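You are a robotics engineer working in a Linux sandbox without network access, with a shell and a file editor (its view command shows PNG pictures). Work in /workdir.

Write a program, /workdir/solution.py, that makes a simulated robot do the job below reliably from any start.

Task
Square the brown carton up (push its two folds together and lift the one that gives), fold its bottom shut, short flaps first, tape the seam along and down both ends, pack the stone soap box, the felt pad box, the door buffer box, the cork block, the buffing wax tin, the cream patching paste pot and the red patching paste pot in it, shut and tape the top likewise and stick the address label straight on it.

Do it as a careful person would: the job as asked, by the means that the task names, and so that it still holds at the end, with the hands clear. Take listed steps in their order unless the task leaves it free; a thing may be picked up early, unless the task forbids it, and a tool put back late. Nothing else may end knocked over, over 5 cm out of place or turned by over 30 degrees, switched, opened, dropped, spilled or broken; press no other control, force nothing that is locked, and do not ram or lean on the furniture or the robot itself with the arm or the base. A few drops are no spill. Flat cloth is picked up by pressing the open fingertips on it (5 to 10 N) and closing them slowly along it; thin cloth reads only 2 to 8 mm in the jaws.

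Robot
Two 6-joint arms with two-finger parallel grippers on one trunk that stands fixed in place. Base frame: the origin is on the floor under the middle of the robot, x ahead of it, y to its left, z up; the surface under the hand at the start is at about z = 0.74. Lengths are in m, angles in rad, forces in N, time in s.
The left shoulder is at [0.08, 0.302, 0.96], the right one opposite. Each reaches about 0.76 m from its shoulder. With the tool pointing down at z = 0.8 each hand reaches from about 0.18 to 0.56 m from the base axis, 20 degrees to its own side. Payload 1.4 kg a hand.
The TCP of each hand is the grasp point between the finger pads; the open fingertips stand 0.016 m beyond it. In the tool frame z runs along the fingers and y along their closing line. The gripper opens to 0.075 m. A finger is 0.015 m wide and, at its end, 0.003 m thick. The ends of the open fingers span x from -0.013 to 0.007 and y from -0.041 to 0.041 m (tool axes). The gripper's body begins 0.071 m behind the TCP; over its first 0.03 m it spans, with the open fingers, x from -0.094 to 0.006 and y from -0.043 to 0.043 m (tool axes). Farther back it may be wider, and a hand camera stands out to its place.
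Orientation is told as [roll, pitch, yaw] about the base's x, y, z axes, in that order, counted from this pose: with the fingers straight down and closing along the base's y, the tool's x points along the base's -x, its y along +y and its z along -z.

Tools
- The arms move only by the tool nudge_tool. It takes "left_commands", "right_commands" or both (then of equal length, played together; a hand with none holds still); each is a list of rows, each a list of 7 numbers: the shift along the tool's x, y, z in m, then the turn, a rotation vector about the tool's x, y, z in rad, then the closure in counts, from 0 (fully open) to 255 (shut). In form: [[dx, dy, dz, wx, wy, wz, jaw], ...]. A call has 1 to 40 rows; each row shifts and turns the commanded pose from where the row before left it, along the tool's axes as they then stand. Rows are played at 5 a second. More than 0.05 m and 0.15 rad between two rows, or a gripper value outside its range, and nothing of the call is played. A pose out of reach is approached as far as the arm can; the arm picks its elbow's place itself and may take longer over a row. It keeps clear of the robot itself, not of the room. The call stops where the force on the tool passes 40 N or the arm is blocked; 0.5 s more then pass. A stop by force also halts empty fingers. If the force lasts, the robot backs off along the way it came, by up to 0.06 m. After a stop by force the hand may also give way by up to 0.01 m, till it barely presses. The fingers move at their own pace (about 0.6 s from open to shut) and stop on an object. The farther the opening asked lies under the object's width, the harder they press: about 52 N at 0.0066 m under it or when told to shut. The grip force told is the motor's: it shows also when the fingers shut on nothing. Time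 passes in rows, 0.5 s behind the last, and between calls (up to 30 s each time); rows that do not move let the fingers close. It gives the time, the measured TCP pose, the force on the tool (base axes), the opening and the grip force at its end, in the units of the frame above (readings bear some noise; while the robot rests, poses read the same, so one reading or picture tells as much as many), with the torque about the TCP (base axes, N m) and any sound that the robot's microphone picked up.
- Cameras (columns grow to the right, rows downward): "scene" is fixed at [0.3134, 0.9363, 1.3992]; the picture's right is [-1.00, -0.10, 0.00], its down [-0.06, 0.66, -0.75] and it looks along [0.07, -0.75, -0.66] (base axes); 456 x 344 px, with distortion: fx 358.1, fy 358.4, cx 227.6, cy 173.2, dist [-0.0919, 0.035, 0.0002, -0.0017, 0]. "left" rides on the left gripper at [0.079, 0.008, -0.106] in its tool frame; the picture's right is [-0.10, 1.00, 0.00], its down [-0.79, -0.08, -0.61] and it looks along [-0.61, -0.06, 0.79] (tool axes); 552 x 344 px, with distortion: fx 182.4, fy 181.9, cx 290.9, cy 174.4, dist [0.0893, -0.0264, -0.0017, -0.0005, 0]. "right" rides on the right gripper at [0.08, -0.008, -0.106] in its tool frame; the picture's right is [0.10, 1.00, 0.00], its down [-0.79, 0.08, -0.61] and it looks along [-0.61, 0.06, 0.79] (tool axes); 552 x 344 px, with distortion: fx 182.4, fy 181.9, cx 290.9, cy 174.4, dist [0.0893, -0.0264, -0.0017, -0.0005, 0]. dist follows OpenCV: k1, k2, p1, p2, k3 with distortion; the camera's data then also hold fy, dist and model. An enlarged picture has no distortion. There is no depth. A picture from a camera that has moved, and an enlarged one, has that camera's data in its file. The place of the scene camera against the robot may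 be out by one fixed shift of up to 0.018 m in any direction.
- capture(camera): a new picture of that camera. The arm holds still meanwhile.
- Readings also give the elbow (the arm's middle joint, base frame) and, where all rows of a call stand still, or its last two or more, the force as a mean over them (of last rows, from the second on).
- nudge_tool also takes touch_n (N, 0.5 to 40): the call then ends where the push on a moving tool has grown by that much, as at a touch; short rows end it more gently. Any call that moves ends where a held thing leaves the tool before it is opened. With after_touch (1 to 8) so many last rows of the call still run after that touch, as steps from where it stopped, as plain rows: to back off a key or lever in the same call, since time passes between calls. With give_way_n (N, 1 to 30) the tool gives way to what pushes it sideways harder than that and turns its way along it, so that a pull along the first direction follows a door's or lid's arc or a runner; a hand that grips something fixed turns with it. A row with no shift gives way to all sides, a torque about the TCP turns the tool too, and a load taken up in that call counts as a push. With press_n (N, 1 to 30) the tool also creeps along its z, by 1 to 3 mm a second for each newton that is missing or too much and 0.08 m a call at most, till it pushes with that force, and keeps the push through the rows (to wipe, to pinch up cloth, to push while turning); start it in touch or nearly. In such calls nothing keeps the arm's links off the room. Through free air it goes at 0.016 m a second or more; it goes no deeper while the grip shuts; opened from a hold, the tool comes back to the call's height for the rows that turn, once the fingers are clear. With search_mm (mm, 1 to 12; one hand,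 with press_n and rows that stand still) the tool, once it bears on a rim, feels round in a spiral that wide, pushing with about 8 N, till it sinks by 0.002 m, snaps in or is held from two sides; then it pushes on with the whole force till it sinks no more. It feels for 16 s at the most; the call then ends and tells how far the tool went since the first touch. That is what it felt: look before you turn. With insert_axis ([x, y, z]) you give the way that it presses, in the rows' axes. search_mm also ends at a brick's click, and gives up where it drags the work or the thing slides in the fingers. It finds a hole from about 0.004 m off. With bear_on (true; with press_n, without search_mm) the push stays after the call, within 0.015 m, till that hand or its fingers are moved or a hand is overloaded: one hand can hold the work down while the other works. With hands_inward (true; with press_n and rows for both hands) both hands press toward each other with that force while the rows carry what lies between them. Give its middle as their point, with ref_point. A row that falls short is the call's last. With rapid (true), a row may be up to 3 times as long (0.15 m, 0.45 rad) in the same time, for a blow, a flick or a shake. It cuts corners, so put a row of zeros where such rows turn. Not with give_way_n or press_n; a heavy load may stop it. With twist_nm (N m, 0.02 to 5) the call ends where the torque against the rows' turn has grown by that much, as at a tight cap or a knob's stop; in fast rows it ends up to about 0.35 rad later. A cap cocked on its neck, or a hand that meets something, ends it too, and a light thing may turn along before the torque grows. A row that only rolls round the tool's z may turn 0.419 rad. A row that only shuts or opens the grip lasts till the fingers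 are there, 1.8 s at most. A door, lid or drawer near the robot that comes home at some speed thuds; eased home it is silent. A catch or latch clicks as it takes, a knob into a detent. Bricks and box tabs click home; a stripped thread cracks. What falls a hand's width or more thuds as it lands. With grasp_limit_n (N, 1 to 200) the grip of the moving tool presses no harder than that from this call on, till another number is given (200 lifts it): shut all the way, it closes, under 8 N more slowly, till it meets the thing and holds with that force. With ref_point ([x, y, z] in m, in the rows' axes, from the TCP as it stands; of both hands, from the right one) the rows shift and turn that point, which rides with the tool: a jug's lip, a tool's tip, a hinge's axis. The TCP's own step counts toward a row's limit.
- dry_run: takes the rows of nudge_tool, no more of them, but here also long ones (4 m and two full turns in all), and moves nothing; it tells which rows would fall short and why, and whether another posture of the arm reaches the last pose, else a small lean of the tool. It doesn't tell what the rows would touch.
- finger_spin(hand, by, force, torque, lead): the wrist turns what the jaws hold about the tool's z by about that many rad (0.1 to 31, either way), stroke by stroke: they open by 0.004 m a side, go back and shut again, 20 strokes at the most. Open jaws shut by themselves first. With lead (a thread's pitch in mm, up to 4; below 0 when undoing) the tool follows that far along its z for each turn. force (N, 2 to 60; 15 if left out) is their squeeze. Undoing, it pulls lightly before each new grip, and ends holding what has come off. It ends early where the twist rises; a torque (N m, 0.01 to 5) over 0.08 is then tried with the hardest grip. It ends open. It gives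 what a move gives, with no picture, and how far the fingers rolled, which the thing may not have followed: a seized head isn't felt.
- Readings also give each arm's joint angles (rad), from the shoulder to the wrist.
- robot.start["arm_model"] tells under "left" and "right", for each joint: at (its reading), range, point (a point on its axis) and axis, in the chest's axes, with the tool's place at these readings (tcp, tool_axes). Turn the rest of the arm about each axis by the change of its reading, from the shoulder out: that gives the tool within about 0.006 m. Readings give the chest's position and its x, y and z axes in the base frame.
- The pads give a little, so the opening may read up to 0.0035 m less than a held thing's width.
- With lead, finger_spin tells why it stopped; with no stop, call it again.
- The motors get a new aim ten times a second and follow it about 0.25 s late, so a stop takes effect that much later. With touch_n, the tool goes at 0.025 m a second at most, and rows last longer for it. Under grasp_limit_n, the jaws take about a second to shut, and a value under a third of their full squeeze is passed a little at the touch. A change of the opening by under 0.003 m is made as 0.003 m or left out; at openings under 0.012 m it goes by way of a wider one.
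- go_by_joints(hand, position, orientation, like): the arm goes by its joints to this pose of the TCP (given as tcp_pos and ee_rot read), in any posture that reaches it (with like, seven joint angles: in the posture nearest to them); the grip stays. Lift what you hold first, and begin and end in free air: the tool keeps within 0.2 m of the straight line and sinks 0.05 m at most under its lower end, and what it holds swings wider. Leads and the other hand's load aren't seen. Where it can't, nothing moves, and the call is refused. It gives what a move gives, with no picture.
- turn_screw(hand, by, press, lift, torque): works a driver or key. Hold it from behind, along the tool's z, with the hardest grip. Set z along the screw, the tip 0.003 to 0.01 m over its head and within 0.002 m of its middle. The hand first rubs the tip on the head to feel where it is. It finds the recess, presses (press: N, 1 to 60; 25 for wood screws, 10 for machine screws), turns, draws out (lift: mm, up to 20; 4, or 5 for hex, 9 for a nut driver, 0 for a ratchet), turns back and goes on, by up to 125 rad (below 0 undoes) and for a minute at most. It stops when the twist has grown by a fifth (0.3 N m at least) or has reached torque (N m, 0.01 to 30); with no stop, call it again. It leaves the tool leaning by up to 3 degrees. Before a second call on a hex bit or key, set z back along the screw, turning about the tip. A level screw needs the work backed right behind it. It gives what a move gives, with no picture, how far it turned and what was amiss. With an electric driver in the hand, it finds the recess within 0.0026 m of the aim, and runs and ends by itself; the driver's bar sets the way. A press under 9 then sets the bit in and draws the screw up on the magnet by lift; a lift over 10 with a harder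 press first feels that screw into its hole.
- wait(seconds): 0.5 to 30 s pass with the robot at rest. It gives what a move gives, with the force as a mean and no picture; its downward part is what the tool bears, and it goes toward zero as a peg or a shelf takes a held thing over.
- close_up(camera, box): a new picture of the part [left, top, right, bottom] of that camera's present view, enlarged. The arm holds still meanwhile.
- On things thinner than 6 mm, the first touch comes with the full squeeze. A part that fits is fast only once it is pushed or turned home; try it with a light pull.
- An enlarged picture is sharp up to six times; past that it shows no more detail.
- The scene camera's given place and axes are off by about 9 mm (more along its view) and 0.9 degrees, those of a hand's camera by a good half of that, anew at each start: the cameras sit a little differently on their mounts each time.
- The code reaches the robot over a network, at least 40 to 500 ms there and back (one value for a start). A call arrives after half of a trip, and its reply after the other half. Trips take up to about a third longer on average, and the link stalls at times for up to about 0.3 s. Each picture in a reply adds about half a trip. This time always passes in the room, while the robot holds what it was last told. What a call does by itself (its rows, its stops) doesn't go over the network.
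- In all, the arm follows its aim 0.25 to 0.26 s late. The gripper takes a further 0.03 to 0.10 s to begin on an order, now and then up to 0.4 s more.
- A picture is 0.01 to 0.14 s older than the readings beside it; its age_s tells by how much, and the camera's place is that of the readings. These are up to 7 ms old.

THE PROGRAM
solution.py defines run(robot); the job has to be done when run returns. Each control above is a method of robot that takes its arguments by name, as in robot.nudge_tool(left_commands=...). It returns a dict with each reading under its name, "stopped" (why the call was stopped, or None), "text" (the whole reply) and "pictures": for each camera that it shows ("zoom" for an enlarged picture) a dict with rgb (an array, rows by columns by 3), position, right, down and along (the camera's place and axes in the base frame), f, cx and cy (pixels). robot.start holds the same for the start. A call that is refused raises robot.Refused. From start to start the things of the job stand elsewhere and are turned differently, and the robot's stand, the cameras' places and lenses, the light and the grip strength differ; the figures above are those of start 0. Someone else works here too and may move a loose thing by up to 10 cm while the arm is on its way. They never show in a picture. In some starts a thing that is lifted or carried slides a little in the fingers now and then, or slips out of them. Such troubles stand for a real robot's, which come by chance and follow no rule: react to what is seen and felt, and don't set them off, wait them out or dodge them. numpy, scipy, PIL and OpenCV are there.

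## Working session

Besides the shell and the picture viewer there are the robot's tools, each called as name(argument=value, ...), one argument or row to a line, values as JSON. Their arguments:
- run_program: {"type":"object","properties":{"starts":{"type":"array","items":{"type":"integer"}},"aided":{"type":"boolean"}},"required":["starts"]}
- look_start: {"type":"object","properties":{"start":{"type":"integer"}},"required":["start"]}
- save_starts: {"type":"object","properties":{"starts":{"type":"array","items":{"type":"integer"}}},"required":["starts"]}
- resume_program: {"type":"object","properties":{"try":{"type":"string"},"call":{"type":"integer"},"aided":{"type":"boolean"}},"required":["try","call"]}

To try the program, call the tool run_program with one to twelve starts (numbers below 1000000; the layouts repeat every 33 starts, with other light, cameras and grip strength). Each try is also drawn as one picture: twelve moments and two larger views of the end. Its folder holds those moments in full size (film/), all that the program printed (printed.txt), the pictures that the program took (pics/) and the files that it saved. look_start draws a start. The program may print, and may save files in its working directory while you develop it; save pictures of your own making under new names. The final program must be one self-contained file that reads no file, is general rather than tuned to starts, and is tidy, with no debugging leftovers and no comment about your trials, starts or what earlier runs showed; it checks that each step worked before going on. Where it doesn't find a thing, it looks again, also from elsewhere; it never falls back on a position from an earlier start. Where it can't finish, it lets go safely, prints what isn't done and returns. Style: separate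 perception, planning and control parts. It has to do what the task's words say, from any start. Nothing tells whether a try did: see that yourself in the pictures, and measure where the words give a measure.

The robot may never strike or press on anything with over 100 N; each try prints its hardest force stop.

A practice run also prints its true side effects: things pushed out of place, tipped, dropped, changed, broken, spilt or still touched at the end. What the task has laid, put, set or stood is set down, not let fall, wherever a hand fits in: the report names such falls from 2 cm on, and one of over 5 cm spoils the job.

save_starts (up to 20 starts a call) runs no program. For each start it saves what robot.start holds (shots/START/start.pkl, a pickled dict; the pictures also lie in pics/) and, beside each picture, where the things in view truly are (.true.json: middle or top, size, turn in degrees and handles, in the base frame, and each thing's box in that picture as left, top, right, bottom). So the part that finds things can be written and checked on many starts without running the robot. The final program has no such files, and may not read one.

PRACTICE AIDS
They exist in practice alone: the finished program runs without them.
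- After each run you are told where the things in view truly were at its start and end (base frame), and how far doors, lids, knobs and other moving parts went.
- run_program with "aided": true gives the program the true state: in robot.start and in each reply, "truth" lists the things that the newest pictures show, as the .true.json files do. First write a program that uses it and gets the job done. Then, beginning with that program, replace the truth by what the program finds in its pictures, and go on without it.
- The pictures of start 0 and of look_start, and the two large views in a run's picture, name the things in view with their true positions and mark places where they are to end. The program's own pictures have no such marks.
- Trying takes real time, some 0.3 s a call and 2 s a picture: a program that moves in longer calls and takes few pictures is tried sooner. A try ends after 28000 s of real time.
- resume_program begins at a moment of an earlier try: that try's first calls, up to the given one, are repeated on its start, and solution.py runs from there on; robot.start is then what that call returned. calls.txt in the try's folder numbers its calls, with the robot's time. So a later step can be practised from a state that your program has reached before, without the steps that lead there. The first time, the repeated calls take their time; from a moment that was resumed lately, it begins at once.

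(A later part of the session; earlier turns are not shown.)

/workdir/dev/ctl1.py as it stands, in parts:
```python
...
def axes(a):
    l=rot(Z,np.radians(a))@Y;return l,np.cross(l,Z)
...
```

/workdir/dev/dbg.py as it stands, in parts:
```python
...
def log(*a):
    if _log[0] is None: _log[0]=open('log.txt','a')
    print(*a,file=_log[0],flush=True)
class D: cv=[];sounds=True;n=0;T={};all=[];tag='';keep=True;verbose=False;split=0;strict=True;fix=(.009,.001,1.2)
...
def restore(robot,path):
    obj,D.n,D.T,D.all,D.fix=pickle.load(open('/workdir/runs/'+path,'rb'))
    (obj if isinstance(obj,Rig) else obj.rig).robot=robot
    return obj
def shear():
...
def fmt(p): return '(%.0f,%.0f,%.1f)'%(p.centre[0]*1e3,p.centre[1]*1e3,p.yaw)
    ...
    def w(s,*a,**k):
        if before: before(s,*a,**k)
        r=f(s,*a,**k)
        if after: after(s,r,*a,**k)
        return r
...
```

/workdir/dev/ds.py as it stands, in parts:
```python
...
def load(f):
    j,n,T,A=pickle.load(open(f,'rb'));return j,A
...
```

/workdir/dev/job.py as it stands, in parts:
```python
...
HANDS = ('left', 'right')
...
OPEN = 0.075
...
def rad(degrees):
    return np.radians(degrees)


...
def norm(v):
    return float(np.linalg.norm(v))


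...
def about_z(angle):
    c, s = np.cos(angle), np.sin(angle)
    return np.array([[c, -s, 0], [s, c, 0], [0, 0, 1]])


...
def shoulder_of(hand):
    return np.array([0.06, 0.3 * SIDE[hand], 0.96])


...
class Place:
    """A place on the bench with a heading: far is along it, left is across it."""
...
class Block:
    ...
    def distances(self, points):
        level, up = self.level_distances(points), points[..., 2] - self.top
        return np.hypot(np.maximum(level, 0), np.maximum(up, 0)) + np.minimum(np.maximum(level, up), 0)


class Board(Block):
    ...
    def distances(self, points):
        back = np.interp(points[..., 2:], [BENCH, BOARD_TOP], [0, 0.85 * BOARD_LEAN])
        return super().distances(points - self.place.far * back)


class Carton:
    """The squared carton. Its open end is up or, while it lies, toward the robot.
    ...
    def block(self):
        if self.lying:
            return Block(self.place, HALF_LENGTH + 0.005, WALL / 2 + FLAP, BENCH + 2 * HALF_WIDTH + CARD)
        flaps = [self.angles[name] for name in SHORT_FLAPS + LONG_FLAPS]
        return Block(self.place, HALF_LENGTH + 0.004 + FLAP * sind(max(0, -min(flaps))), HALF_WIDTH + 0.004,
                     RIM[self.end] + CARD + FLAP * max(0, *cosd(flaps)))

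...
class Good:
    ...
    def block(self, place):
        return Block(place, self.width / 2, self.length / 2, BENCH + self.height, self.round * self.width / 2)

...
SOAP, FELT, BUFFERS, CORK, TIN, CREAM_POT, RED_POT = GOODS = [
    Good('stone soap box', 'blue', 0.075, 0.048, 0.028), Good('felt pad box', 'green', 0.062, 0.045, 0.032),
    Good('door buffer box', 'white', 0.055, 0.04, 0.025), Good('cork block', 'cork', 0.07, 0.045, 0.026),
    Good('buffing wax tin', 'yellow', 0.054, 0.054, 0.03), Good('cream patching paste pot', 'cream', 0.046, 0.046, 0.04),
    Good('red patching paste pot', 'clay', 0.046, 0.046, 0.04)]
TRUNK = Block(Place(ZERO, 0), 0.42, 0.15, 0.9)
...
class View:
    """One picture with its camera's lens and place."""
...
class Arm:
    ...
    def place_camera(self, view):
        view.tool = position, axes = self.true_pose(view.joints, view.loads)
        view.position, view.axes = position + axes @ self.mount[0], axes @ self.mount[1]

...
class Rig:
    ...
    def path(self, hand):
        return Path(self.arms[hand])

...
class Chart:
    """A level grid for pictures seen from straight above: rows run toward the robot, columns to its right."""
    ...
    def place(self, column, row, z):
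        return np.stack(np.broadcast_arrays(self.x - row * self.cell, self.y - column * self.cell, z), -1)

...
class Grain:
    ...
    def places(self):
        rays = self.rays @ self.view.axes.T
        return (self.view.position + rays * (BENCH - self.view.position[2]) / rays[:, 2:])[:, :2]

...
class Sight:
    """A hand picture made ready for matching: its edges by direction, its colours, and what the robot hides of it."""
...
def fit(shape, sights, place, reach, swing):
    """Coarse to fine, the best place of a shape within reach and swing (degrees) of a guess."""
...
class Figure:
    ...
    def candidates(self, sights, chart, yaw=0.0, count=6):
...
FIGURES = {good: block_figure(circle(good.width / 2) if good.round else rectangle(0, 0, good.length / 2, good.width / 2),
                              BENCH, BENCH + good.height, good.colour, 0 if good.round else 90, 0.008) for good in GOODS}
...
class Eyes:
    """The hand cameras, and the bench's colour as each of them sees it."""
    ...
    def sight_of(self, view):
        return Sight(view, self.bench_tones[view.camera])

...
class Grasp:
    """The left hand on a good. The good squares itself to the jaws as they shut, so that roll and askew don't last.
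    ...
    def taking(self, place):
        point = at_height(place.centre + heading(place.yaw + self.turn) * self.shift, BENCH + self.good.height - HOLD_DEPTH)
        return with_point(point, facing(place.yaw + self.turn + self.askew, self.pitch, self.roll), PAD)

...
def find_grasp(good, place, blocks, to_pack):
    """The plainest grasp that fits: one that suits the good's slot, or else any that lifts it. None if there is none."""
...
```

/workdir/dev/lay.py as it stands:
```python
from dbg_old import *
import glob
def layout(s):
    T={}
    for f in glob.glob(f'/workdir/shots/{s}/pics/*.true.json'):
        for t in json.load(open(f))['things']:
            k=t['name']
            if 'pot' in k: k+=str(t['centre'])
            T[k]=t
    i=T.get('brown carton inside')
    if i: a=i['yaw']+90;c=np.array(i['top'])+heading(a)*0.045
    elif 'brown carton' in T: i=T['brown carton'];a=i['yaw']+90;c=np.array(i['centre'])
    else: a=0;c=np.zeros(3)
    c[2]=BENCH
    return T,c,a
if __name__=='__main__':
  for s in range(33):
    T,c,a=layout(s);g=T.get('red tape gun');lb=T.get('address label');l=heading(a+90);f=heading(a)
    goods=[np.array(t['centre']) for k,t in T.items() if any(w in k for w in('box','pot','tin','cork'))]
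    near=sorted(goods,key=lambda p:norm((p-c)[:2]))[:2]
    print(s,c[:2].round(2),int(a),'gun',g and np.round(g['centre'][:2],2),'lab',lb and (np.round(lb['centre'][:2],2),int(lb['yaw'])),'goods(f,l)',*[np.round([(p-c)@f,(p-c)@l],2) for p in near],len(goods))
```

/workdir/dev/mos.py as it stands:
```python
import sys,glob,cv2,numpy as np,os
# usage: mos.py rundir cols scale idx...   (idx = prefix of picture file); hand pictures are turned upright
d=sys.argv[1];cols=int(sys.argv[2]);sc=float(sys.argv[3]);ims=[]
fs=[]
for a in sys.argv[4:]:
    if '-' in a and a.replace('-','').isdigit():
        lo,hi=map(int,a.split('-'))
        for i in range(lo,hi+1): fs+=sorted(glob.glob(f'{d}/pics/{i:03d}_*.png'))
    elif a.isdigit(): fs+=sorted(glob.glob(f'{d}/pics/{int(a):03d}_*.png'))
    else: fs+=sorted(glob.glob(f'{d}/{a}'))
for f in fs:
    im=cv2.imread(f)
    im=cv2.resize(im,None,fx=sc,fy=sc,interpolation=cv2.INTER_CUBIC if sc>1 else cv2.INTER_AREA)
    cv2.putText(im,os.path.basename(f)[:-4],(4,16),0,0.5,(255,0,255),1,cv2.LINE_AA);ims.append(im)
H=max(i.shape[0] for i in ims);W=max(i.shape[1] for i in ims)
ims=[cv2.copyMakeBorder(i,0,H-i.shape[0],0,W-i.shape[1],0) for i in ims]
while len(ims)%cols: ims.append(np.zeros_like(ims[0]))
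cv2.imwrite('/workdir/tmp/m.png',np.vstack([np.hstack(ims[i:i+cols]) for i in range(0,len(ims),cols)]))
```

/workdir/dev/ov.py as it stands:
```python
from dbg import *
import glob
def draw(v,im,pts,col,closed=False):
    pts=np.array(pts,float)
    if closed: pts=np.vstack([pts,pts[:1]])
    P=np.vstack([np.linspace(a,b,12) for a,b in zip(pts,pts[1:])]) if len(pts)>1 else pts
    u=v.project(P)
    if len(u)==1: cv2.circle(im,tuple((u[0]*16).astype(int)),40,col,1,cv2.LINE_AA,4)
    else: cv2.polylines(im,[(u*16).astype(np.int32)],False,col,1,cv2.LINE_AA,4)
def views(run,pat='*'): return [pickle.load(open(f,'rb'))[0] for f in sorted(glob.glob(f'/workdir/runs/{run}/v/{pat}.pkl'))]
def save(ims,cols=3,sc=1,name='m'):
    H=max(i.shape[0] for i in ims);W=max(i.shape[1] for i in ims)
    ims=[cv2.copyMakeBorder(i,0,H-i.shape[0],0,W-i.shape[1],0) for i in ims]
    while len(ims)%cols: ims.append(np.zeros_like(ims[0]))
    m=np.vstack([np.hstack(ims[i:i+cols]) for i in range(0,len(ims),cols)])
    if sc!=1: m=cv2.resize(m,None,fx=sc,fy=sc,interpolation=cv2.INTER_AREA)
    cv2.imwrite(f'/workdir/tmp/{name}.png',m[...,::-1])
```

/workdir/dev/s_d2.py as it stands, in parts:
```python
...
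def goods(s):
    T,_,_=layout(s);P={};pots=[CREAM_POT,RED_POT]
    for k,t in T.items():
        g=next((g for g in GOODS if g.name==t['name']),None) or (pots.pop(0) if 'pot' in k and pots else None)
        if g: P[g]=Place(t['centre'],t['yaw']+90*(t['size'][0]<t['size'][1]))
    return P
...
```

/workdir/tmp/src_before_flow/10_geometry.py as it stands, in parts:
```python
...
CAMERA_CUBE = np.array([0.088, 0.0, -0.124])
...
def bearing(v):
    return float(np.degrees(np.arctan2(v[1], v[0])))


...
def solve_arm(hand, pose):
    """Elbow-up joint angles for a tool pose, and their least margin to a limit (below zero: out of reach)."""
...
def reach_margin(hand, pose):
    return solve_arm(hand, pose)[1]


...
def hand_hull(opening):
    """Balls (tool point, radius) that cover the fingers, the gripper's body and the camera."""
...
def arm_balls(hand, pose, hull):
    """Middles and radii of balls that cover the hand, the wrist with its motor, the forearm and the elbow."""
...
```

View /workdir/tmp/m.png

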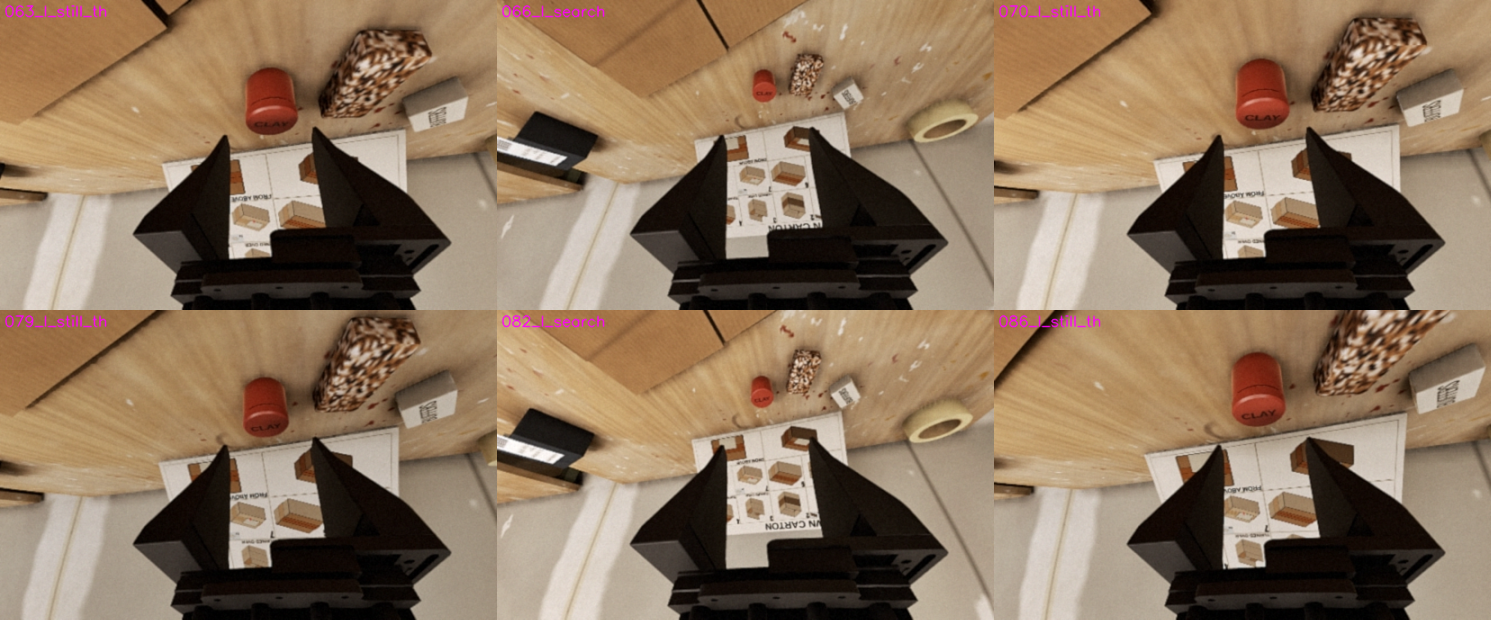

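```bash
cd /workdir; cat dev/cf.py | head -30; cat > dev/zfit.py <<'E'
from dbg import *
import glob,re,copy
job.fit=dbg_fit=job.fit
def tone(run):
    return pickle.load(open(run+'/ck_00.pkl','rb'))[0].eyes.bench_tones
def stills(run):
    for l in open(run+'/log.txt'):
        m=re.match(r'#(\d+) still (.*?) (\d\.\d\d)/v\S+ \((.*?)\)',l)
        if m:
            th=[t for t in FIGURES if str(t)[:9].strip()==m[2].strip()][0]
            fs=glob.glob(f'{run}/v/{int(m[1]):03d}_*still*.pkl')
            x,y,a=map(float,m[4].split(','))
            if fs and th!='flat': yield int(m[1]),th,pickle.load(open(fs[0],'rb'))[0],Place((x/1e3,y/1e3),a),float(m[3])
if __name__=='__main__':
  for run in sys.argv[1:]:
    run='/workdir/runs/'+run;T=tone(run);print(run)
    for n,th,v,p,sc in list(stills(run))[:14]:
        s=Sight(v,T[v.camera]);z=v.position.copy();out=[]
        for dz in np.arange(-15,16,3):
            v.position=z+Z*dz/1e3;f=job.fit(FIGURES[th].shape,[s],p,.03,min(FIGURES[th].swing,10));out.append((f.score,dz,f.place))
        b=max(out,key=lambda o:o[0]);print(n,str(th)[:9],fmt(p),'%.2f ->%.2f dz%d'%(sc,b[0],b[1]),fmt(b[2]),'reach %.2f'%norm((v.tool[0]-shoulder_of(v.camera))[:2]))
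E
cd dev; python3 zfit.py 091_start59 091_start62 091_start65 091_start60
```

```text
from ov import *
def loadfit(f):
    c0,a,c,names,tones_,T,fix=pickle.load(open(f,'rb'));d=os.path.dirname(os.path.dirname(f))
    return c0,a,c,[Sight(pickle.load(open(f'{d}/{n}.pkl','rb'))[0],t) for n,t in zip(names,tones_)],T
def overlay(shape,s,place):
    v=s.view;im=v.rgb.copy();R=about_z(rad(place.yaw));o=at_height(place.centre,0)
    e,pt=shape.seen_from(R.T@(v.position-o))
    for p,d in e: draw(v,im,[o+R@(p-d*shape.spacing*.25),o+R@(p+d*shape.spacing*.25)],(0,255,255))
    return im[::-1,::-1].copy()
/workdir/runs/091_start59
52 gun (587,-133,9.2) 1.14 ->1.16 dz3 (589,-132,9.2) reach 0.45
63 red patch (663,228,0.0) 0.69 ->1.02 dz12 (680,229,0.0) reach 0.60
70 red patch (665,231,0.0) 0.75 ->1.07 dz9 (677,229,0.0) reach 0.61
79 red patch (674,225,0.0) 0.66 ->1.01 dz15 (699,223,0.0) reach 0.61
86 red patch (677,224,0.0) 0.69 ->1.10 dz12 (697,223,0.0) reach 0.63
93 red patch (683,224,0.0) 0.65 ->1.06 dz12 (695,223,0.0) reach 0.63
99 red patch (683,223,0.0) 0.66 ->1.08 dz12 (695,223,0.0) reach 0.63
106 red patch (686,225,0.0) 0.63 ->0.93 dz9 (696,223,0.0) reach 0.62
113 red patch (686,226,0.0) 0.66 ->1.01 dz12 (699,223,0.0) reach 0.63
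120 red patch (690,229,0.0) 0.70 ->1.03 dz9 (700,226,0.0) reach 0.63
127 red patch (672,227,0.0) 0.66 ->1.06 dz12 (695,227,0.0) reach 0.63
134 red patch (683,231,0.0) 0.64 ->1.02 dz12 (698,227,0.0) reach 0.62
141 red patch (686,228,0.0) 0.62 ->1.03 dz12 (699,227,0.0) reach 0.63
148 red patch (686,230,0.0) 0.66 ->0.97 dz9 (696,226,0.0) reach 0.62
/workdir/runs/091_start62
61 gun (484,-150,7.0) 1.04 ->1.08 dz6 (490,-149,7.0) reach 0.34
164 gun (370,-481,40.1) 1.00 ->1.00 dz0 (370,-481,40.0) reach 0.36
241 stone soa (404,547,82.2) 1.16 ->1.16 dz0 (405,547,82.2) reach 0.41
256 felt pad  (478,546,-78.2) 0.99 ->0.99 dz0 (478,545,-78.2) reach 0.49
271 door buff (639,327,1.3) 0.90 ->0.90 dz0 (639,327,1.9) reach 0.57
283 door buff (418,362,45.0) 1.02 ->1.02 dz0 (418,362,45.0) reach 0.38
298 cork bloc (628,499,-82.5) 0.94 ->0.94 dz0 (627,499,-82.5) reach 0.60
316 buffing w (353,400,0.0) 1.03 ->1.03 dz0 (353,400,0.0) reach 0.31
333 red patch (459,437,0.0) 1.13 ->1.13 dz3 (461,438,0.0) reach 0.42
/workdir/runs/091_start65
51 gun (439,-256,6.9) 1.17 ->1.19 dz3 (441,-255,7.1) reach 0.28
65 felt pad  (531,272,66.7) 1.07 ->1.07 dz0 (531,273,66.7) reach 0.48
75 red patch (606,99,0.0) 1.08 ->1.13 dz6 (613,96,0.0) reach 0.58
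163 gun (303,-377,60.4) 1.05 ->1.05 dz-3 (304,-376,60.3) reach 0.28
234 stone soa (347,504,39.9) 0.47 ->1.11 dz-3 (379,530,37.9) reach 0.30
241 stone soa (380,530,37.5) 1.13 ->1.13 dz0 (380,530,37.5) reach 0.38
256 felt pad  (441,360,-60.6) 0.97 ->0.97 dz0 (441,360,-60.8) reach 0.39
272 door buff (457,519,244.2) 1.01 ->1.01 dz-3 (456,518,244.8) reach 0.46
289 cork bloc (655,311,37.0) 1.07 ->1.09 dz6 (661,317,37.5) reach 0.59
305 buffing w (295,296,0.0) 1.04 ->1.04 dz0 (295,296,0.0) reach 0.23
321 cream pat (383,322,0.0) 1.11 ->1.11 dz-3 (380,322,0.0) reach 0.32
336 red patch (362,404,38.9) 1.07 ->1.08 dz3 (364,405,38.9) reach 0.31
394 gun (305,-378,59.7) 1.07 ->1.07 dz-3 (306,-378,59.5) reach 0.28
445 gun (308,-382,58.4) 1.16 ->1.17 dz3 (309,-380,58.5) reach 0.28
/workdir/runs/091_start60
51 gun (452,-237,9.1) 1.16 ->1.14 dz0 (452,-237,9.2) reach 0.30
64 cork bloc (458,275,12.3) 1.04 ->1.08 dz6 (463,277,14.8) reach 0.39
176 gun (334,-400,70.4) 0.96 ->0.96 dz0 (334,-400,70.4) reach 0.34
247 stone soa (244,396,7.2) 1.11 ->1.11 dz0 (244,396,7.2) reach 0.19
```

```bash
cd /workdir; grep -H -E "left the tool|thud" runs/*/log.txt | cut -c6-170 | awk -F: '{c[$1]++; if(c[$1]<=2) print}' | tail -24; echo; grep -h "STOP" runs/0[789]*/log.txt | sed -E 's/#[0-9]+ //; s/:[0-9]+ / /; s/row [0-9]+//g; s/[0-9.]+//g' | cut -c1-110 | sort | uniq -c | sort -rn | head -14
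```

```text
017_start9/log.txt:  STOPPED stopped in row 1 (right hand): the held thing left the tool; the commanded pose is now the measured one
017_start9/log.txt:#76 squeeze t=139.8 rt=1.3 l p=[0.388 0.16  0.983] e=[0. 0. 0.] re=[0. 0. 0.] F=[0.4, -0.8, -1.0] w=0.0025 g=22.2 STOP=stopped in row 1 (right han
030_start9/log.txt:  STOPPED stopped in row 6 (right hand): the held thing left the tool; the commanded pose is now the measured one
030_start9/log.txt:#108 w0.04 t=185.7 rt=3.6 r p=[0.381 0.047 0.892] e=[-1. -1. -3.] re=[-0.3  0.3 -0. ] F=[2.2, 1.5, 1.4] w=0.0398 g=0.9 STOP=stopped in row 6 (righ
044_start9/log.txt:  STOP #68 crease_flap:918 stopped in row 7 (right hand): the held thing left the tool; the commanded pose is now the measured one
050_start9/log.txt:  STOP #79 crease_flap:1070 stopped in row 5 (right hand): the held thing left the tool; the commanded pose is now the measured one
085_start55/log.txt:  STOP #73 set_down:1869 stopped in row 5 (left hand): the held thing left the tool; the commanded pose is now the measured one
087_start65/log.txt:    #108 heard thud
091_start60/log.txt:  STOP #251 lift_good:1871 stopped in row 4 (left hand): the held thing left the tool; the commanded pose is now the measured one

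      5   STOP see_carton out of reach:  (: the arm would meet the other arm; short by  m and  rad)
      3   STOP search out of reach:  (: the arm would meet the robot's body; short by  m and  rad)
      1   STOP set_down stopped in  (left hand): the held thing left the tool; the commanded pose is now the measured 
      1   STOP lift_good stopped in  (left hand): the held thing left the tool; the commanded pose is now the measured
      1   STOP fold_pair out of reach:  (: the arm can't take that pose from this posture; short by  m and  rad)
```

```bash
cd /workdir; grep -A7 -B4 "left the tool" runs/085_start55/log.txt | cut -c1-220; grep -h " lift " runs/0[789]*/log.txt | wc -l;  grep -B2 -A2 thud runs/087_start65/log.txt | cut -c1-200; python3 dev/mos.py runs/091_start60 3 0.9 'v/24[7-9]*.png' 'v/25*.png'; tail -3 runs/091_start60/printed.txt | cut -c1-300
```

```text
#52 still gun 1.13/v0.79 (486,-162,5.7) d4,0
#57 lift gun True w22
#67 still red patch 0.98/v1.00 (633,164,0.0) d3,0
#72 lift red patch True w45 turn-13 p28 r0 a0 s0
  STOP #73 set_down:1869 stopped in row 5 (left hand): the held thing left the tool; the commanded pose is now the measured one
#73 t=126     L[496,303,814] e[0,0,0] F[1,0,1] w0 W=2.0
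#73 SEARCH red patching paste pot
#76  found (553,234,0.0)
#80 still red patch 1.01/v1.00 (553,233,0.0) d2,0
#85 lift red patch True w45 turn-7 p16 r0 a0 s0
CKPT 01 call 88 t 150.9
#91 still flat 1.03/v0.78 (474,150,-4.1) d3,1
71
#102 t=213 see<square_up bottom lying (443,60,-0.2) s-0 0.78/e0.62/v0.92 err(-2,3,0.4) |[446, 58, 742] y-90 t0
CKPT 02 call 102 t 213.0
    #108 heard thud
#112 t=236 see<roll bottom lying (339,-47,-6.3) s0 0.23/e0.11/v0.85 0.31/e0.16/v0.89 0.34/e0.26/v0.85 0.76/e0.55/v0.80 err(15,1,-0.5) W=86.3 |[342, -32, 742] y-97 t0
#124 t=267 see<roll bottom  (396,22,23.9) s-1 0.44/e0.40/v0.87 0.33/e0.33/v0.77 0.44/e0.40/v0.86 0.35/e0.34/v0.76 0.58/e0.52/v0.87 0.25/e0.22/v0.95 err(8,-0,2.3) W=65.9 |[324, -4, 866] y-64 t90
```

View /workdir/tmp/m.png

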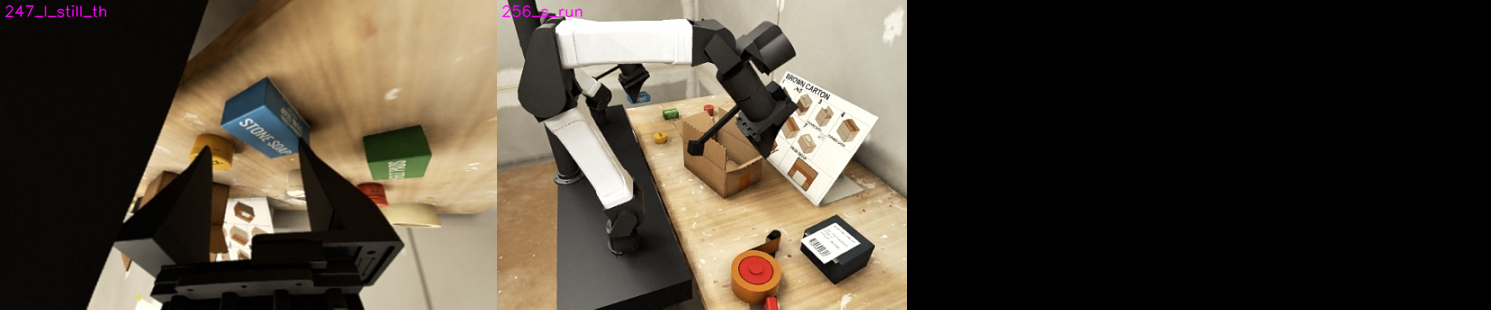

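```bash
cd /workdir; python3 - <<'E'
import cv2,numpy as np
d='runs/091_start65/v/'
a=cv2.imread(d+'443_rz_see_cart.png')[::-1,::-1];b=cv2.imread(d+'421_lz_see_cart.png')[::-1,::-1];c=cv2.imread(d+'422_rz_see_cart.png')[::-1,::-1]
H,W=a.shape[:2]
o=[cv2.resize(x,None,fx=2.6,fy=2.6,interpolation=cv2.INTER_CUBIC) for x in (b[:250,:270],c[:250,W-270:])]
cv2.imwrite('tmp/m.png',np.hstack(o))
E
grep -n -A12 "^def body" dev/s_tape.py; grep -n -A16 "^def hand_hull" src/10_geometry.py;  grep -n -A12 "^def arm_balls" src/10_geometry.py; grep -n -A8 "^def reach_margin" src/10_geometry.py
```

```text
16:def body(m,r):
17-    m,r=m[:-3],r[:-3]
18-    d=np.stack([m[:,0]-.16,np.abs(m[:,1])-.42,m[:,2]-.895],1);a=np.linalg.norm(np.maximum(d,0),axis=1)+np.minimum(d.max(1),0)-r
19-    b=np.hypot(m[:,0]+.03,m[:,1])-.06-r
20-    return min(a.min(),b.min())
21-H22=hand_hull(.022)
22-def path(top): 
23-    h=.114+.0115
24-    return [(-h,top-.055,0),(-h,top,0),(-.05,top+.011,-5),(.05,top+.011,-25),(.11,top+.011,-42),(h,top-.055,-42)]
25-if __name__=='__main__':
26-  for rev,gam in((1,0),(1,-20),(1,15),(0,0),(0,20),(0,35),(0,50)):
27-    print('rev',rev,'gam',gam)
28-    for a in (15,30,45,60,75,90,105):
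182:def hand_hull(opening):
183-    """Balls (tool point, radius) that cover the fingers, the gripper's body and the camera."""
184-    balls = [(*CAMERA_CUBE, 0.02), (0.045, 0, -0.11, 0.01), (-0.045, 0, -0.125, 0.042)]
185-    half = opening / 2
186-    for side in (-1, 1):
187-        balls += [(0, side * (half + 0.002), 0.011, 0.005), (-0.008, side * (half + 0.004), -0.012, 0.01),
188-                  (-0.03, side * (half + 0.004), -0.025, 0.01), (-0.008, side * (half + 0.01), -0.045, 0.014),
189-                  (-0.05, side * (half + 0.01), -0.047, 0.014), (-0.078, side * (half + 0.014), -0.066, 0.014),
190-                  (-0.008, side * (half + 0.014), -0.07, 0.014), (-0.008, side * 0.03, -0.08, 0.014),
191-                  (-0.082, side * 0.03, -0.08, 0.014)]
192-    return np.array(balls)
193-
194-
195-def arm_balls(hand, pose, hull):
196-    """Middles and radii of balls that cover the hand, the wrist with its motor, the forearm and the elbow."""
197-    pivots, joint_axes, _ = chain(hand, solve_arm(hand, pose)[0])
198-    elbow, wrist, centre = pivots[2:5]
195:def arm_balls(hand, pose, hull):
196-    """Middles and radii of balls that cover the hand, the wrist with its motor, the forearm and the elbow."""
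197-    pivots, joint_axes, _ = chain(hand, solve_arm(hand, pose)[0])
198-    elbow, wrist, centre = pivots[2:5]
199-    crook = wrist + turned(joint_axes[1] * FORE_RISE) @ unit(elbow - wrist) * 0.245
200-    links = [centre, centre + joint_axes[4] * SIDE[hand] * 0.06, wrist, (2 * wrist + crook) / 3, (wrist + 2 * crook) / 3,
201-             crook, elbow]
202-    return (np.vstack([pose[0] + hull[:, :3] @ pose[1].T, links]),
203-            np.append(hull[:, 3], [0.045, 0.04, 0.045, 0.045, 0.045, 0.055, 0.055]))
204-
205-
162:def reach_margin(hand, pose):
163-    return solve_arm(hand, pose)[1]
164-
165-
166-def joint_torques(hand, q, loads=()):
167-    """The moment about each joint of the arm's own weight, and that of forces [(force, tool point)] it exerts."""
168-    pivots, joint_axes, (tcp, axes) = chain(hand, q)
169-    masses = [(1, 1.47, (pivots[1] + pivots[2]) / 2), (2, 0.98, (pivots[2] + pivots[3]) / 2),
170-              (3, 0.47, (pivots[3] + pivots[4]) / 2), (4, 0.4, pivots[4] + axes[:, 2] * 0.02),
```

View /workdir/tmp/m.png

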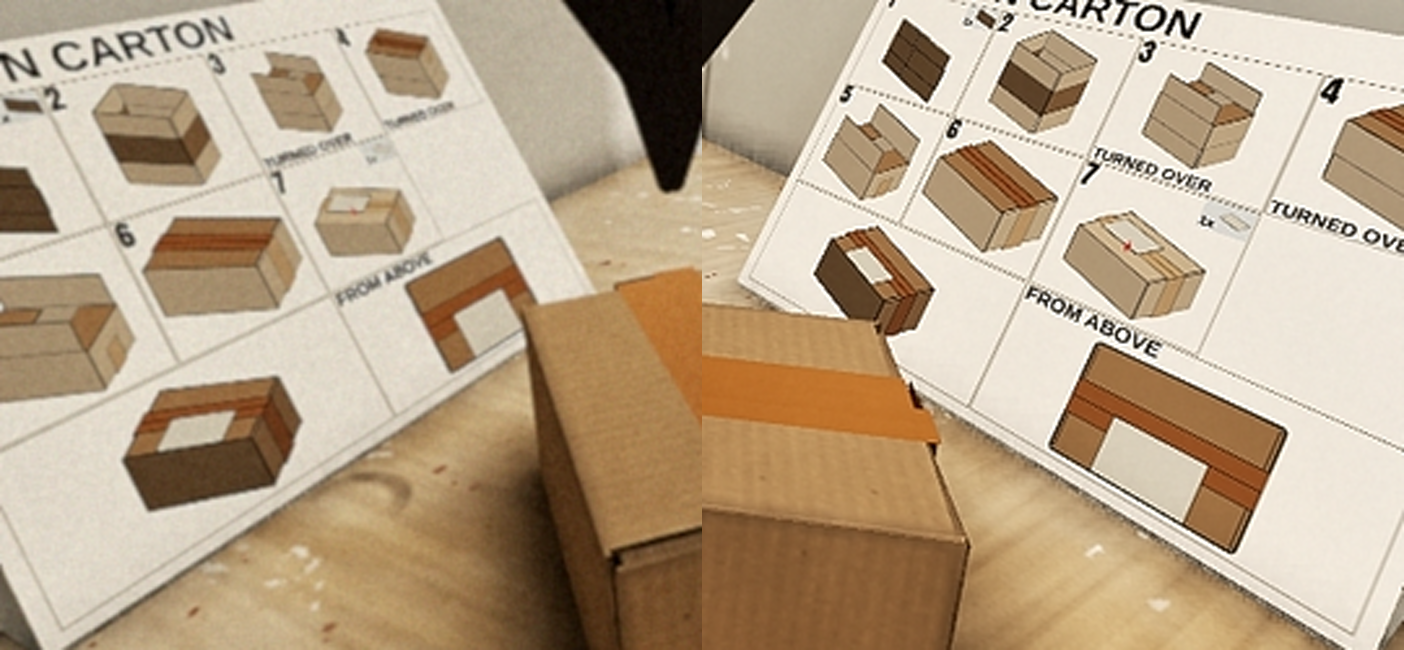

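```bash
cd /workdir; cat > dev/g62.py <<'E'
from dbg import *
import collections
j=pickle.load(open('/workdir/runs/091_start62/ck_06.pkl','rb'))[0]
p=j.places[CREAM_POT];print(fmt(p),fmt(j.bench))
c=Carton(Place((.423,.036),24.9),'top',False,left=-51,right=-51);B={'carton':c.block(),'board':j.hands.blocks['board']}
radial=bearing(p.centre-shoulder_of('left'))
for pitch in (-12,-2,10,22):
    o=[]
    for off in range(-105,120,30):
        g=Grasp(CREAM_POT,radial-p.yaw+off,pitch,0);ps=g.taking(p);m,r=arm_balls('left',ps,hand_hull(g.opening));cam=ps[0]+ps[1]@CAMERA_CUBE
        o.append('%d:r%.2f t%.0f c%.0f'%(off,reach_margin('left',ps),TRUNK.distances(cam)*1e3,(B['carton'].distances(m)-r).min()*1e3))
    print(pitch,*o,sep='  ')
print(find_grasp(CREAM_POT,p,list(B.values()),True),find_grasp(CREAM_POT,p,list(B.values()),False),find_grasp(CREAM_POT,p,[],True))
print(np.degrees(solve_arm('left',Grasp(CREAM_POT,radial,10,0).taking(p))[0]))
E
cd dev; python3 g62.py; sed -n 140,160p ../src/10_geometry.py
```

```text
def solve_arm(hand, pose):
    """Elbow-up joint angles for a tool pose, and their least margin to a limit (below zero: out of reach)."""
    s = SIDE[hand]
    centre = pose[0] - pose[1] @ HAND - shoulder_of(hand)
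    yaw = np.arctan2(centre[1], centre[0])
    local = about_z(-yaw) @ pose[1]
    swing = np.arcsin(np.clip(local[1, 2], -1, 1))
    pitch = np.arctan2(-local[2, 2], local[0, 2])
    if pitch < -np.pi / 2:
        pitch += 2 * np.pi
    rest = (about_y(pitch) @ about_z(swing)).T @ local
    out = np.hypot(centre[0], centre[1]) - 0.02 - WRIST * np.cos(pitch)
    up = centre[2] + WRIST * np.sin(pitch)
    slack = UPPER + FORE - np.hypot(out, up)
    span = np.clip(np.hypot(out, up), 0.03, UPPER + FORE - 1e-6)
    lift = np.arctan2(out, up) - np.arccos((UPPER ** 2 + span ** 2 - FORE ** 2) / (2 * UPPER * span))
    bend = np.pi - np.arccos((UPPER ** 2 + FORE ** 2 - span ** 2) / (2 * UPPER * FORE)) + FORE_RISE
    q = np.array([-s * yaw, lift, bend, pitch - lift - bend + np.pi / 2, np.pi / 2 + s * swing,
                  -s * np.arctan2(rest[2, 1], rest[1, 1])])
    return q, float(min(np.min(q - LIMITS[:, 0]), np.min(LIMITS[:, 1] - q), slack * 10))
Traceback (most recent call last):
  File "/workdir/dev/g62.py", line 4, in <module>
    p=j.places[CREAM_POT];print(fmt(p),fmt(j.bench))
      ~~~~~~~~^^^^^^^^^^^
KeyError: <job.Good object at 0x7f5d894dec30>
```

```bash
cd /workdir/dev; cat >> dbg.py <<'E'
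def remap(j):
    by={g.name:g for g in GOODS}
    for d in(j.places,j.hands.blocks):
        for k in list(d):
            if isinstance(k,Good): d[by[k.name]]=d.pop(k)
    return j
E
sed -i 's/^    return obj$/    return remap(obj)/' dbg.py; sed -i "s/^j=pickle.load(\(.*\))\[0\]/j=remap(pickle.load(\1)[0])/" g62.py; python3 g62.py
```

```text
(766,349,0.0) (243,105,0.0)
-12  -105:r-1.55 t628 c49  -75:r-2.02 t596 c50  -45:r-2.40 t569 c56  -15:r-2.61 t555 c66  15:r-2.61 t557 c78  45:r-2.40 t575 c90  75:r-2.02 t604 c98  105:r-1.55 t636 c100
-2  -105:r-1.62 t632 c60  -75:r-1.88 t588 c61  -45:r-2.09 t551 c64  -15:r-2.21 t531 c71  15:r-2.21 t534 c78  45:r-2.09 t559 c86  75:r-1.88 t599 c90  105:r-1.62 t644 c91
10  -105:r-1.75 t638 c73  -75:r-1.73 t580 c73  -45:r-1.72 t531 c74  -15:r-1.72 t506 c75  15:r-1.72 t510 c77  45:r-1.72 t542 c79  75:r-1.73 t594 c80  105:r-1.75 t652 c80
22  -105:r-1.90 t644 c84  -75:r-1.61 t575 c85  -45:r-1.35 t516 c83  -15:r-1.21 t485 c78  15:r-1.21 t490 c74  45:r-1.35 t528 c70  75:r-1.61 t590 c68  105:r-1.90 t659 c67
None None None
[-3.9554 84.8281 13.9864 71.1855 90.     -0.    ]
```

```bash
cd /workdir; head -2 runs/091_start62/log.txt | cut -c1-400; ls dev; ls runs/091_start62/pics | head -8; cat runs/091_start62/pics/003_*.json | head -c 700; ls runs/*/ck_survey.pkl | wc -l; python3 dev/mos.py runs/091_start62 4 0.62 'pics/0[0-3]*_left.png'; ls runs/091_start62/pics/0[0-3]*_left.png | wc -l
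```

```text
#50 SEARCH cream patching paste pot
#59  found (766,349,0.0)
__pycache__
aligned.pkl
build.py
cal2.py
cal3.py
cal4.py
cal5.py
cal6.py
calib_fit.py
calib_study.py
calposes.pkl
cam0.py
cf.py
ctl0.py
ctl1.py
dbg.py
dbg_old.py
dry.py
dryall.py
drys.py
ds.py
ed.py
fr_fit.py
g62.py
gen_cal.py
gen_cal2.py
job.py
kin.py
kp_fit.py
l.sh
lay.py
layouts.py
lg.sh
mos.py
ortho_all.py
ov.py
plot_lay.py
s_d1.py
s_d2.py
s_gun.py
s_lab.py
s_look.py
s_one.py
s_one2.py
s_pack.py
s_pack2.py
s_pack3.py
s_pack4.py
s_roll.py
s_t5.py
s_t6.py
s_t7.py
s_t8.py
s_tape.py
s_tape2.py
s_tape3.py
s_tape4.py
search_gun.py
servo_fit.py
t.py
t1.py
t2.py
t3.py
t4.py
t5.py
t6.py
t7.py
t8.py
t_align.py
t_b.py
t_bench.py
t_cart.py
t_cork.py
t_cv.py
t_det.py
t_fl.py
t_p.py
t_q.py
tp.py
zfit.py
000_left.json
000_left.png
000_right.json
000_right.png
000_scene.json
000_scene.png
002_left.json
002_left.png
{"position": [0.2525, 0.3398, 1.0575], "right": [0.09, 0.9954, 0.0332], "down": [0.5128, -0.0749, 0.8552], "along": [0.8538, -0.0599, -0.5172], "f": 568.2, "cx": 278.4, "cy": 198.6, "age_s": 0.09}12
11
```

View /workdir/tmp/m.png

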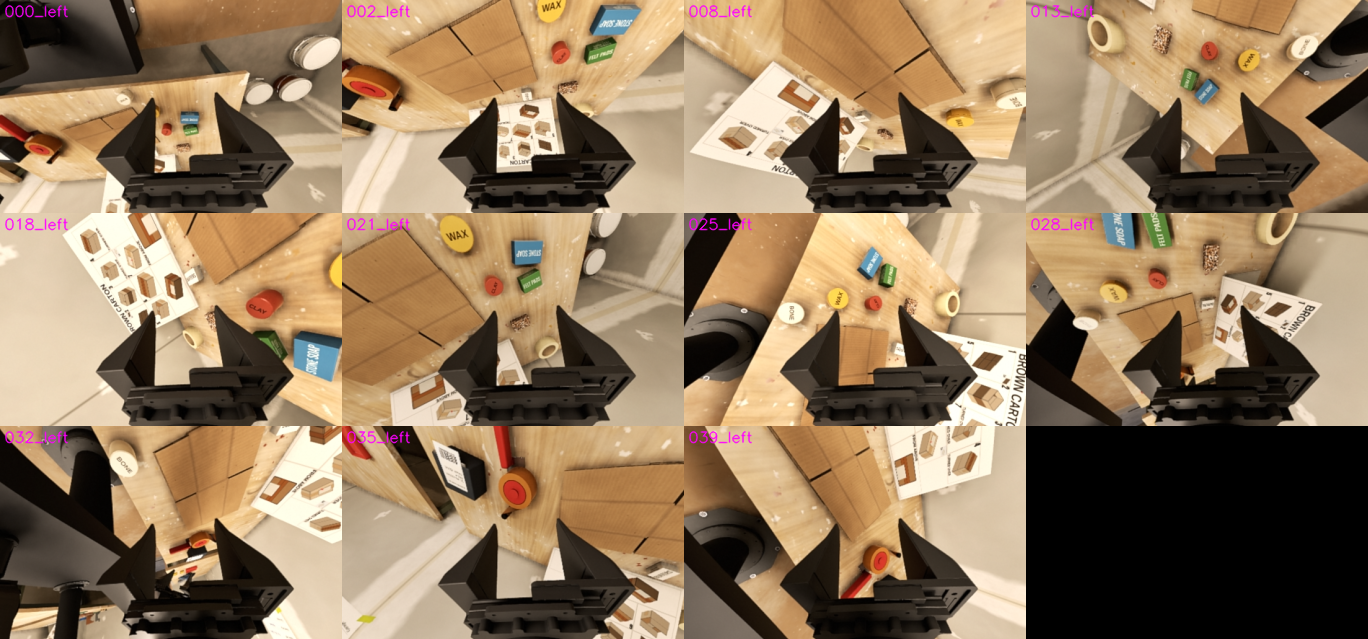

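```bash
cd /workdir/dev; cat > resurvey.py <<'E'
from dbg import *
import glob,re
from s_d2 import goods
def views_of(run):
    "the survey's whole hand pictures, placed by the calibration"
    f=glob.glob(run+'/ck_00.pkl')+glob.glob(run+'/ck_survey.pkl');j,n,T,al,*fix=pickle.load(open(f[0],'rb'));vs=[]
    for p in sorted(glob.glob(run+'/pics/*.png')):
        k,cam=os.path.basename(p)[:-4].split('_')[:2]
        if cam not in HANDS or not 0<int(k)<=50: continue
        d=json.load(open(p[:-4]+'.json'));L=j.rig.lenses[cam];d['rgb']=cv2.imread(p)[...,::-1]
        if abs(d['f']-L.lens[0,0])>1: continue
        v=View(d,cam);v.lens,v.distortion=L.lens,L.distortion;a=j.rig.arms[cam]
        R=v.axes@a.mount[1].T;v.joints=solve_arm(cam,(v.position-R@a.mount[0],R))[0];v.loads=[];v.opening=OPEN;a.place_camera(v);v.k=int(k);vs.append(v)
    for v in vs:
        o=min((w for w in vs if w.camera!=v.camera),key=lambda w:abs(w.k-v.k-(1 if v.camera=='left' else -1)));v.other_arm=arm_balls(o.camera,o.tool,hand_hull(OPEN))
    return j,vs,(fix[0] if fix else D.fix)
def load(run):
    j,vs,fix=views_of(run);ey=Eyes(j.rig,vs);s=int(run.split('start')[1])%33
    tr={t:about_z(rad(fix[2]))@p.centre+[fix[0],fix[1],0] for t,p in goods(s).items()}
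    return j,[ey.sight_of(v) for v in vs],tr
RUNS=sorted({r.split('start')[1]:r for r in sorted(os.path.dirname(f) for f in glob.glob('/workdir/runs/0[89]*/ck_00.pkl')+glob.glob('/workdir/runs/0[89]*/ck_survey.pkl'))}.values())
def one(run):
    try: j,S,tr=load(run)
    except Exception as e: return run[-11:]+repr(e)
    o=run[-11:]
    for g in GOODS:
        C=FIGURES[g].candidates(S,Chart((0.18,0.86),(-0.25,0.72),0.004),0,6)
        if g not in tr: o+=' ?';continue
        t=[c.score for c in C if norm(c.place.centre-tr[g])<.035];f=[c for c in C if all(norm(c.place.centre-p)>.035 for p in tr.values())]
        o+=' %s %.2f/%.2f'%(g.colour[:4],max(t+[0]),max([c.score for c in f]+[0]))
    return o
if __name__=='__main__':
    import multiprocessing as mp
    cv2.setNumThreads(1)
    for o in mp.Pool(4).imap(one,[r for r in RUNS if len(sys.argv)<2 or any(a in r for a in sys.argv[1:])]): print(o,flush=True)
E
nproc; time python3 resurvey.py
```

```text
2
083_start34 blue 0.82/0.00 gree 0.60/0.00 whit 0.76/0.64 cork 0.78/0.36 yell 0.83/0.00 crea 0.77/0.66 clay 0.73/0.00
083_start35 blue 0.88/0.00 gree 0.00/0.78 whit 0.76/0.56 cork 0.79/0.45 yell 0.90/0.00 crea 0.96/0.60 clay 0.82/0.00
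083_start37 blue 0.91/0.00 gree 0.79/0.00 whit 0.79/0.57 cork 0.83/0.37 yell 0.81/0.00 crea 0.91/0.57 clay 0.72/0.00
083_start38 blue 0.84/0.00 gree 0.83/0.00 whit 0.82/0.56 cork 0.65/0.34 yell 0.89/0.00 crea 0.94/0.63 clay 1.02/0.00
083_start40 blue 0.75/0.00 gree 0.70/0.00 whit 0.65/0.61 cork 0.68/0.36 yell 0.83/0.00 crea 0.61/0.40 clay 0.67/0.00
083_start41 blue 0.77/0.00 gree 0.58/0.00 whit 0.57/0.61 cork 0.58/0.64 yell 0.63/0.00 crea 0.62/0.40 clay 0.58/0.00
083_start42 blue 0.93/0.00 gree 0.82/0.00 whit 0.71/0.62 cork 0.78/0.30 yell 0.85/0.00 crea 0.75/0.50 clay 0.75/0.00
084_start33 blue 1.07/0.00 gree 0.98/0.00 whit 0.72/0.57 cork 0.75/0.38 yell 1.02/0.00 crea 0.99/0.53 clay 0.77/0.00
084_start36 blue 0.92/0.00 gree 0.87/0.00 whit 0.75/0.64 cork 0.79/0.44 yell 0.77/0.00 crea 0.70/0.55 clay 0.84/0.00
084_start39 blue 0.87/0.00 gree 0.79/0.00 whit 0.85/0.50 cork 0.82/0.29 yell 0.93/0.00 crea 0.74/0.53 clay 0.91/0.00
084_start43 blue 1.08/0.00 gree 1.01/0.00 whit 1.04/0.64 cork 0.83/0.27 yell 0.95/0.00 crea 0.88/0.59 clay 0.96/0.00
085_start44 blue 0.82/0.00 gree 0.87/0.00 whit 0.84/0.59 cork 0.80/0.35 yell 0.97/0.00 crea 0.74/0.66 clay 0.75/0.00
085_start49 blue 0.99/0.00 gree 0.84/0.00 whit 1.01/0.55 cork 0.93/0.32 yell 0.89/0.00 crea 0.84/0.60 ?
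085_start51 blue 0.99/0.00 gree 0.98/0.00 whit 0.77/0.60 cork 0.79/0.36 yell 1.02/0.00 crea 1.02/0.48 clay 1.03/0.00
085_start55 blue 0.86/0.00 gree 0.89/0.00 whit 0.87/0.55 cork 0.83/0.51 yell 1.06/0.00 crea 0.70/0.64 clay 0.69/0.00
091_start59 blue 0.59/0.00 gree 0.61/0.00 whit 0.57/0.57 cork 0.54/0.27 yell 0.60/0.00 crea 0.59/0.48 clay 0.70/0.00
091_start60 blue 0.75/0.00 gree 0.73/0.00 whit 0.81/0.54 cork 0.76/0.30 yell 0.65/0.00 crea 0.75/0.42 clay 0.72/0.00
091_start62 blue 0.83/0.00 gree 0.85/0.00 whit 0.00/0.65 cork 0.83/0.34 yell 0.73/0.00 crea 0.00/0.52 clay 0.84/0.00
091_start65 blue 0.92/0.00 gree 0.76/0.00 whit 0.83/0.56 cork 0.72/0.41 yell 0.67/0.00 crea 0.81/0.55 clay 0.80/0.00
real	1m36.304s
user	3m8.173s
sys	0m1.439s
```

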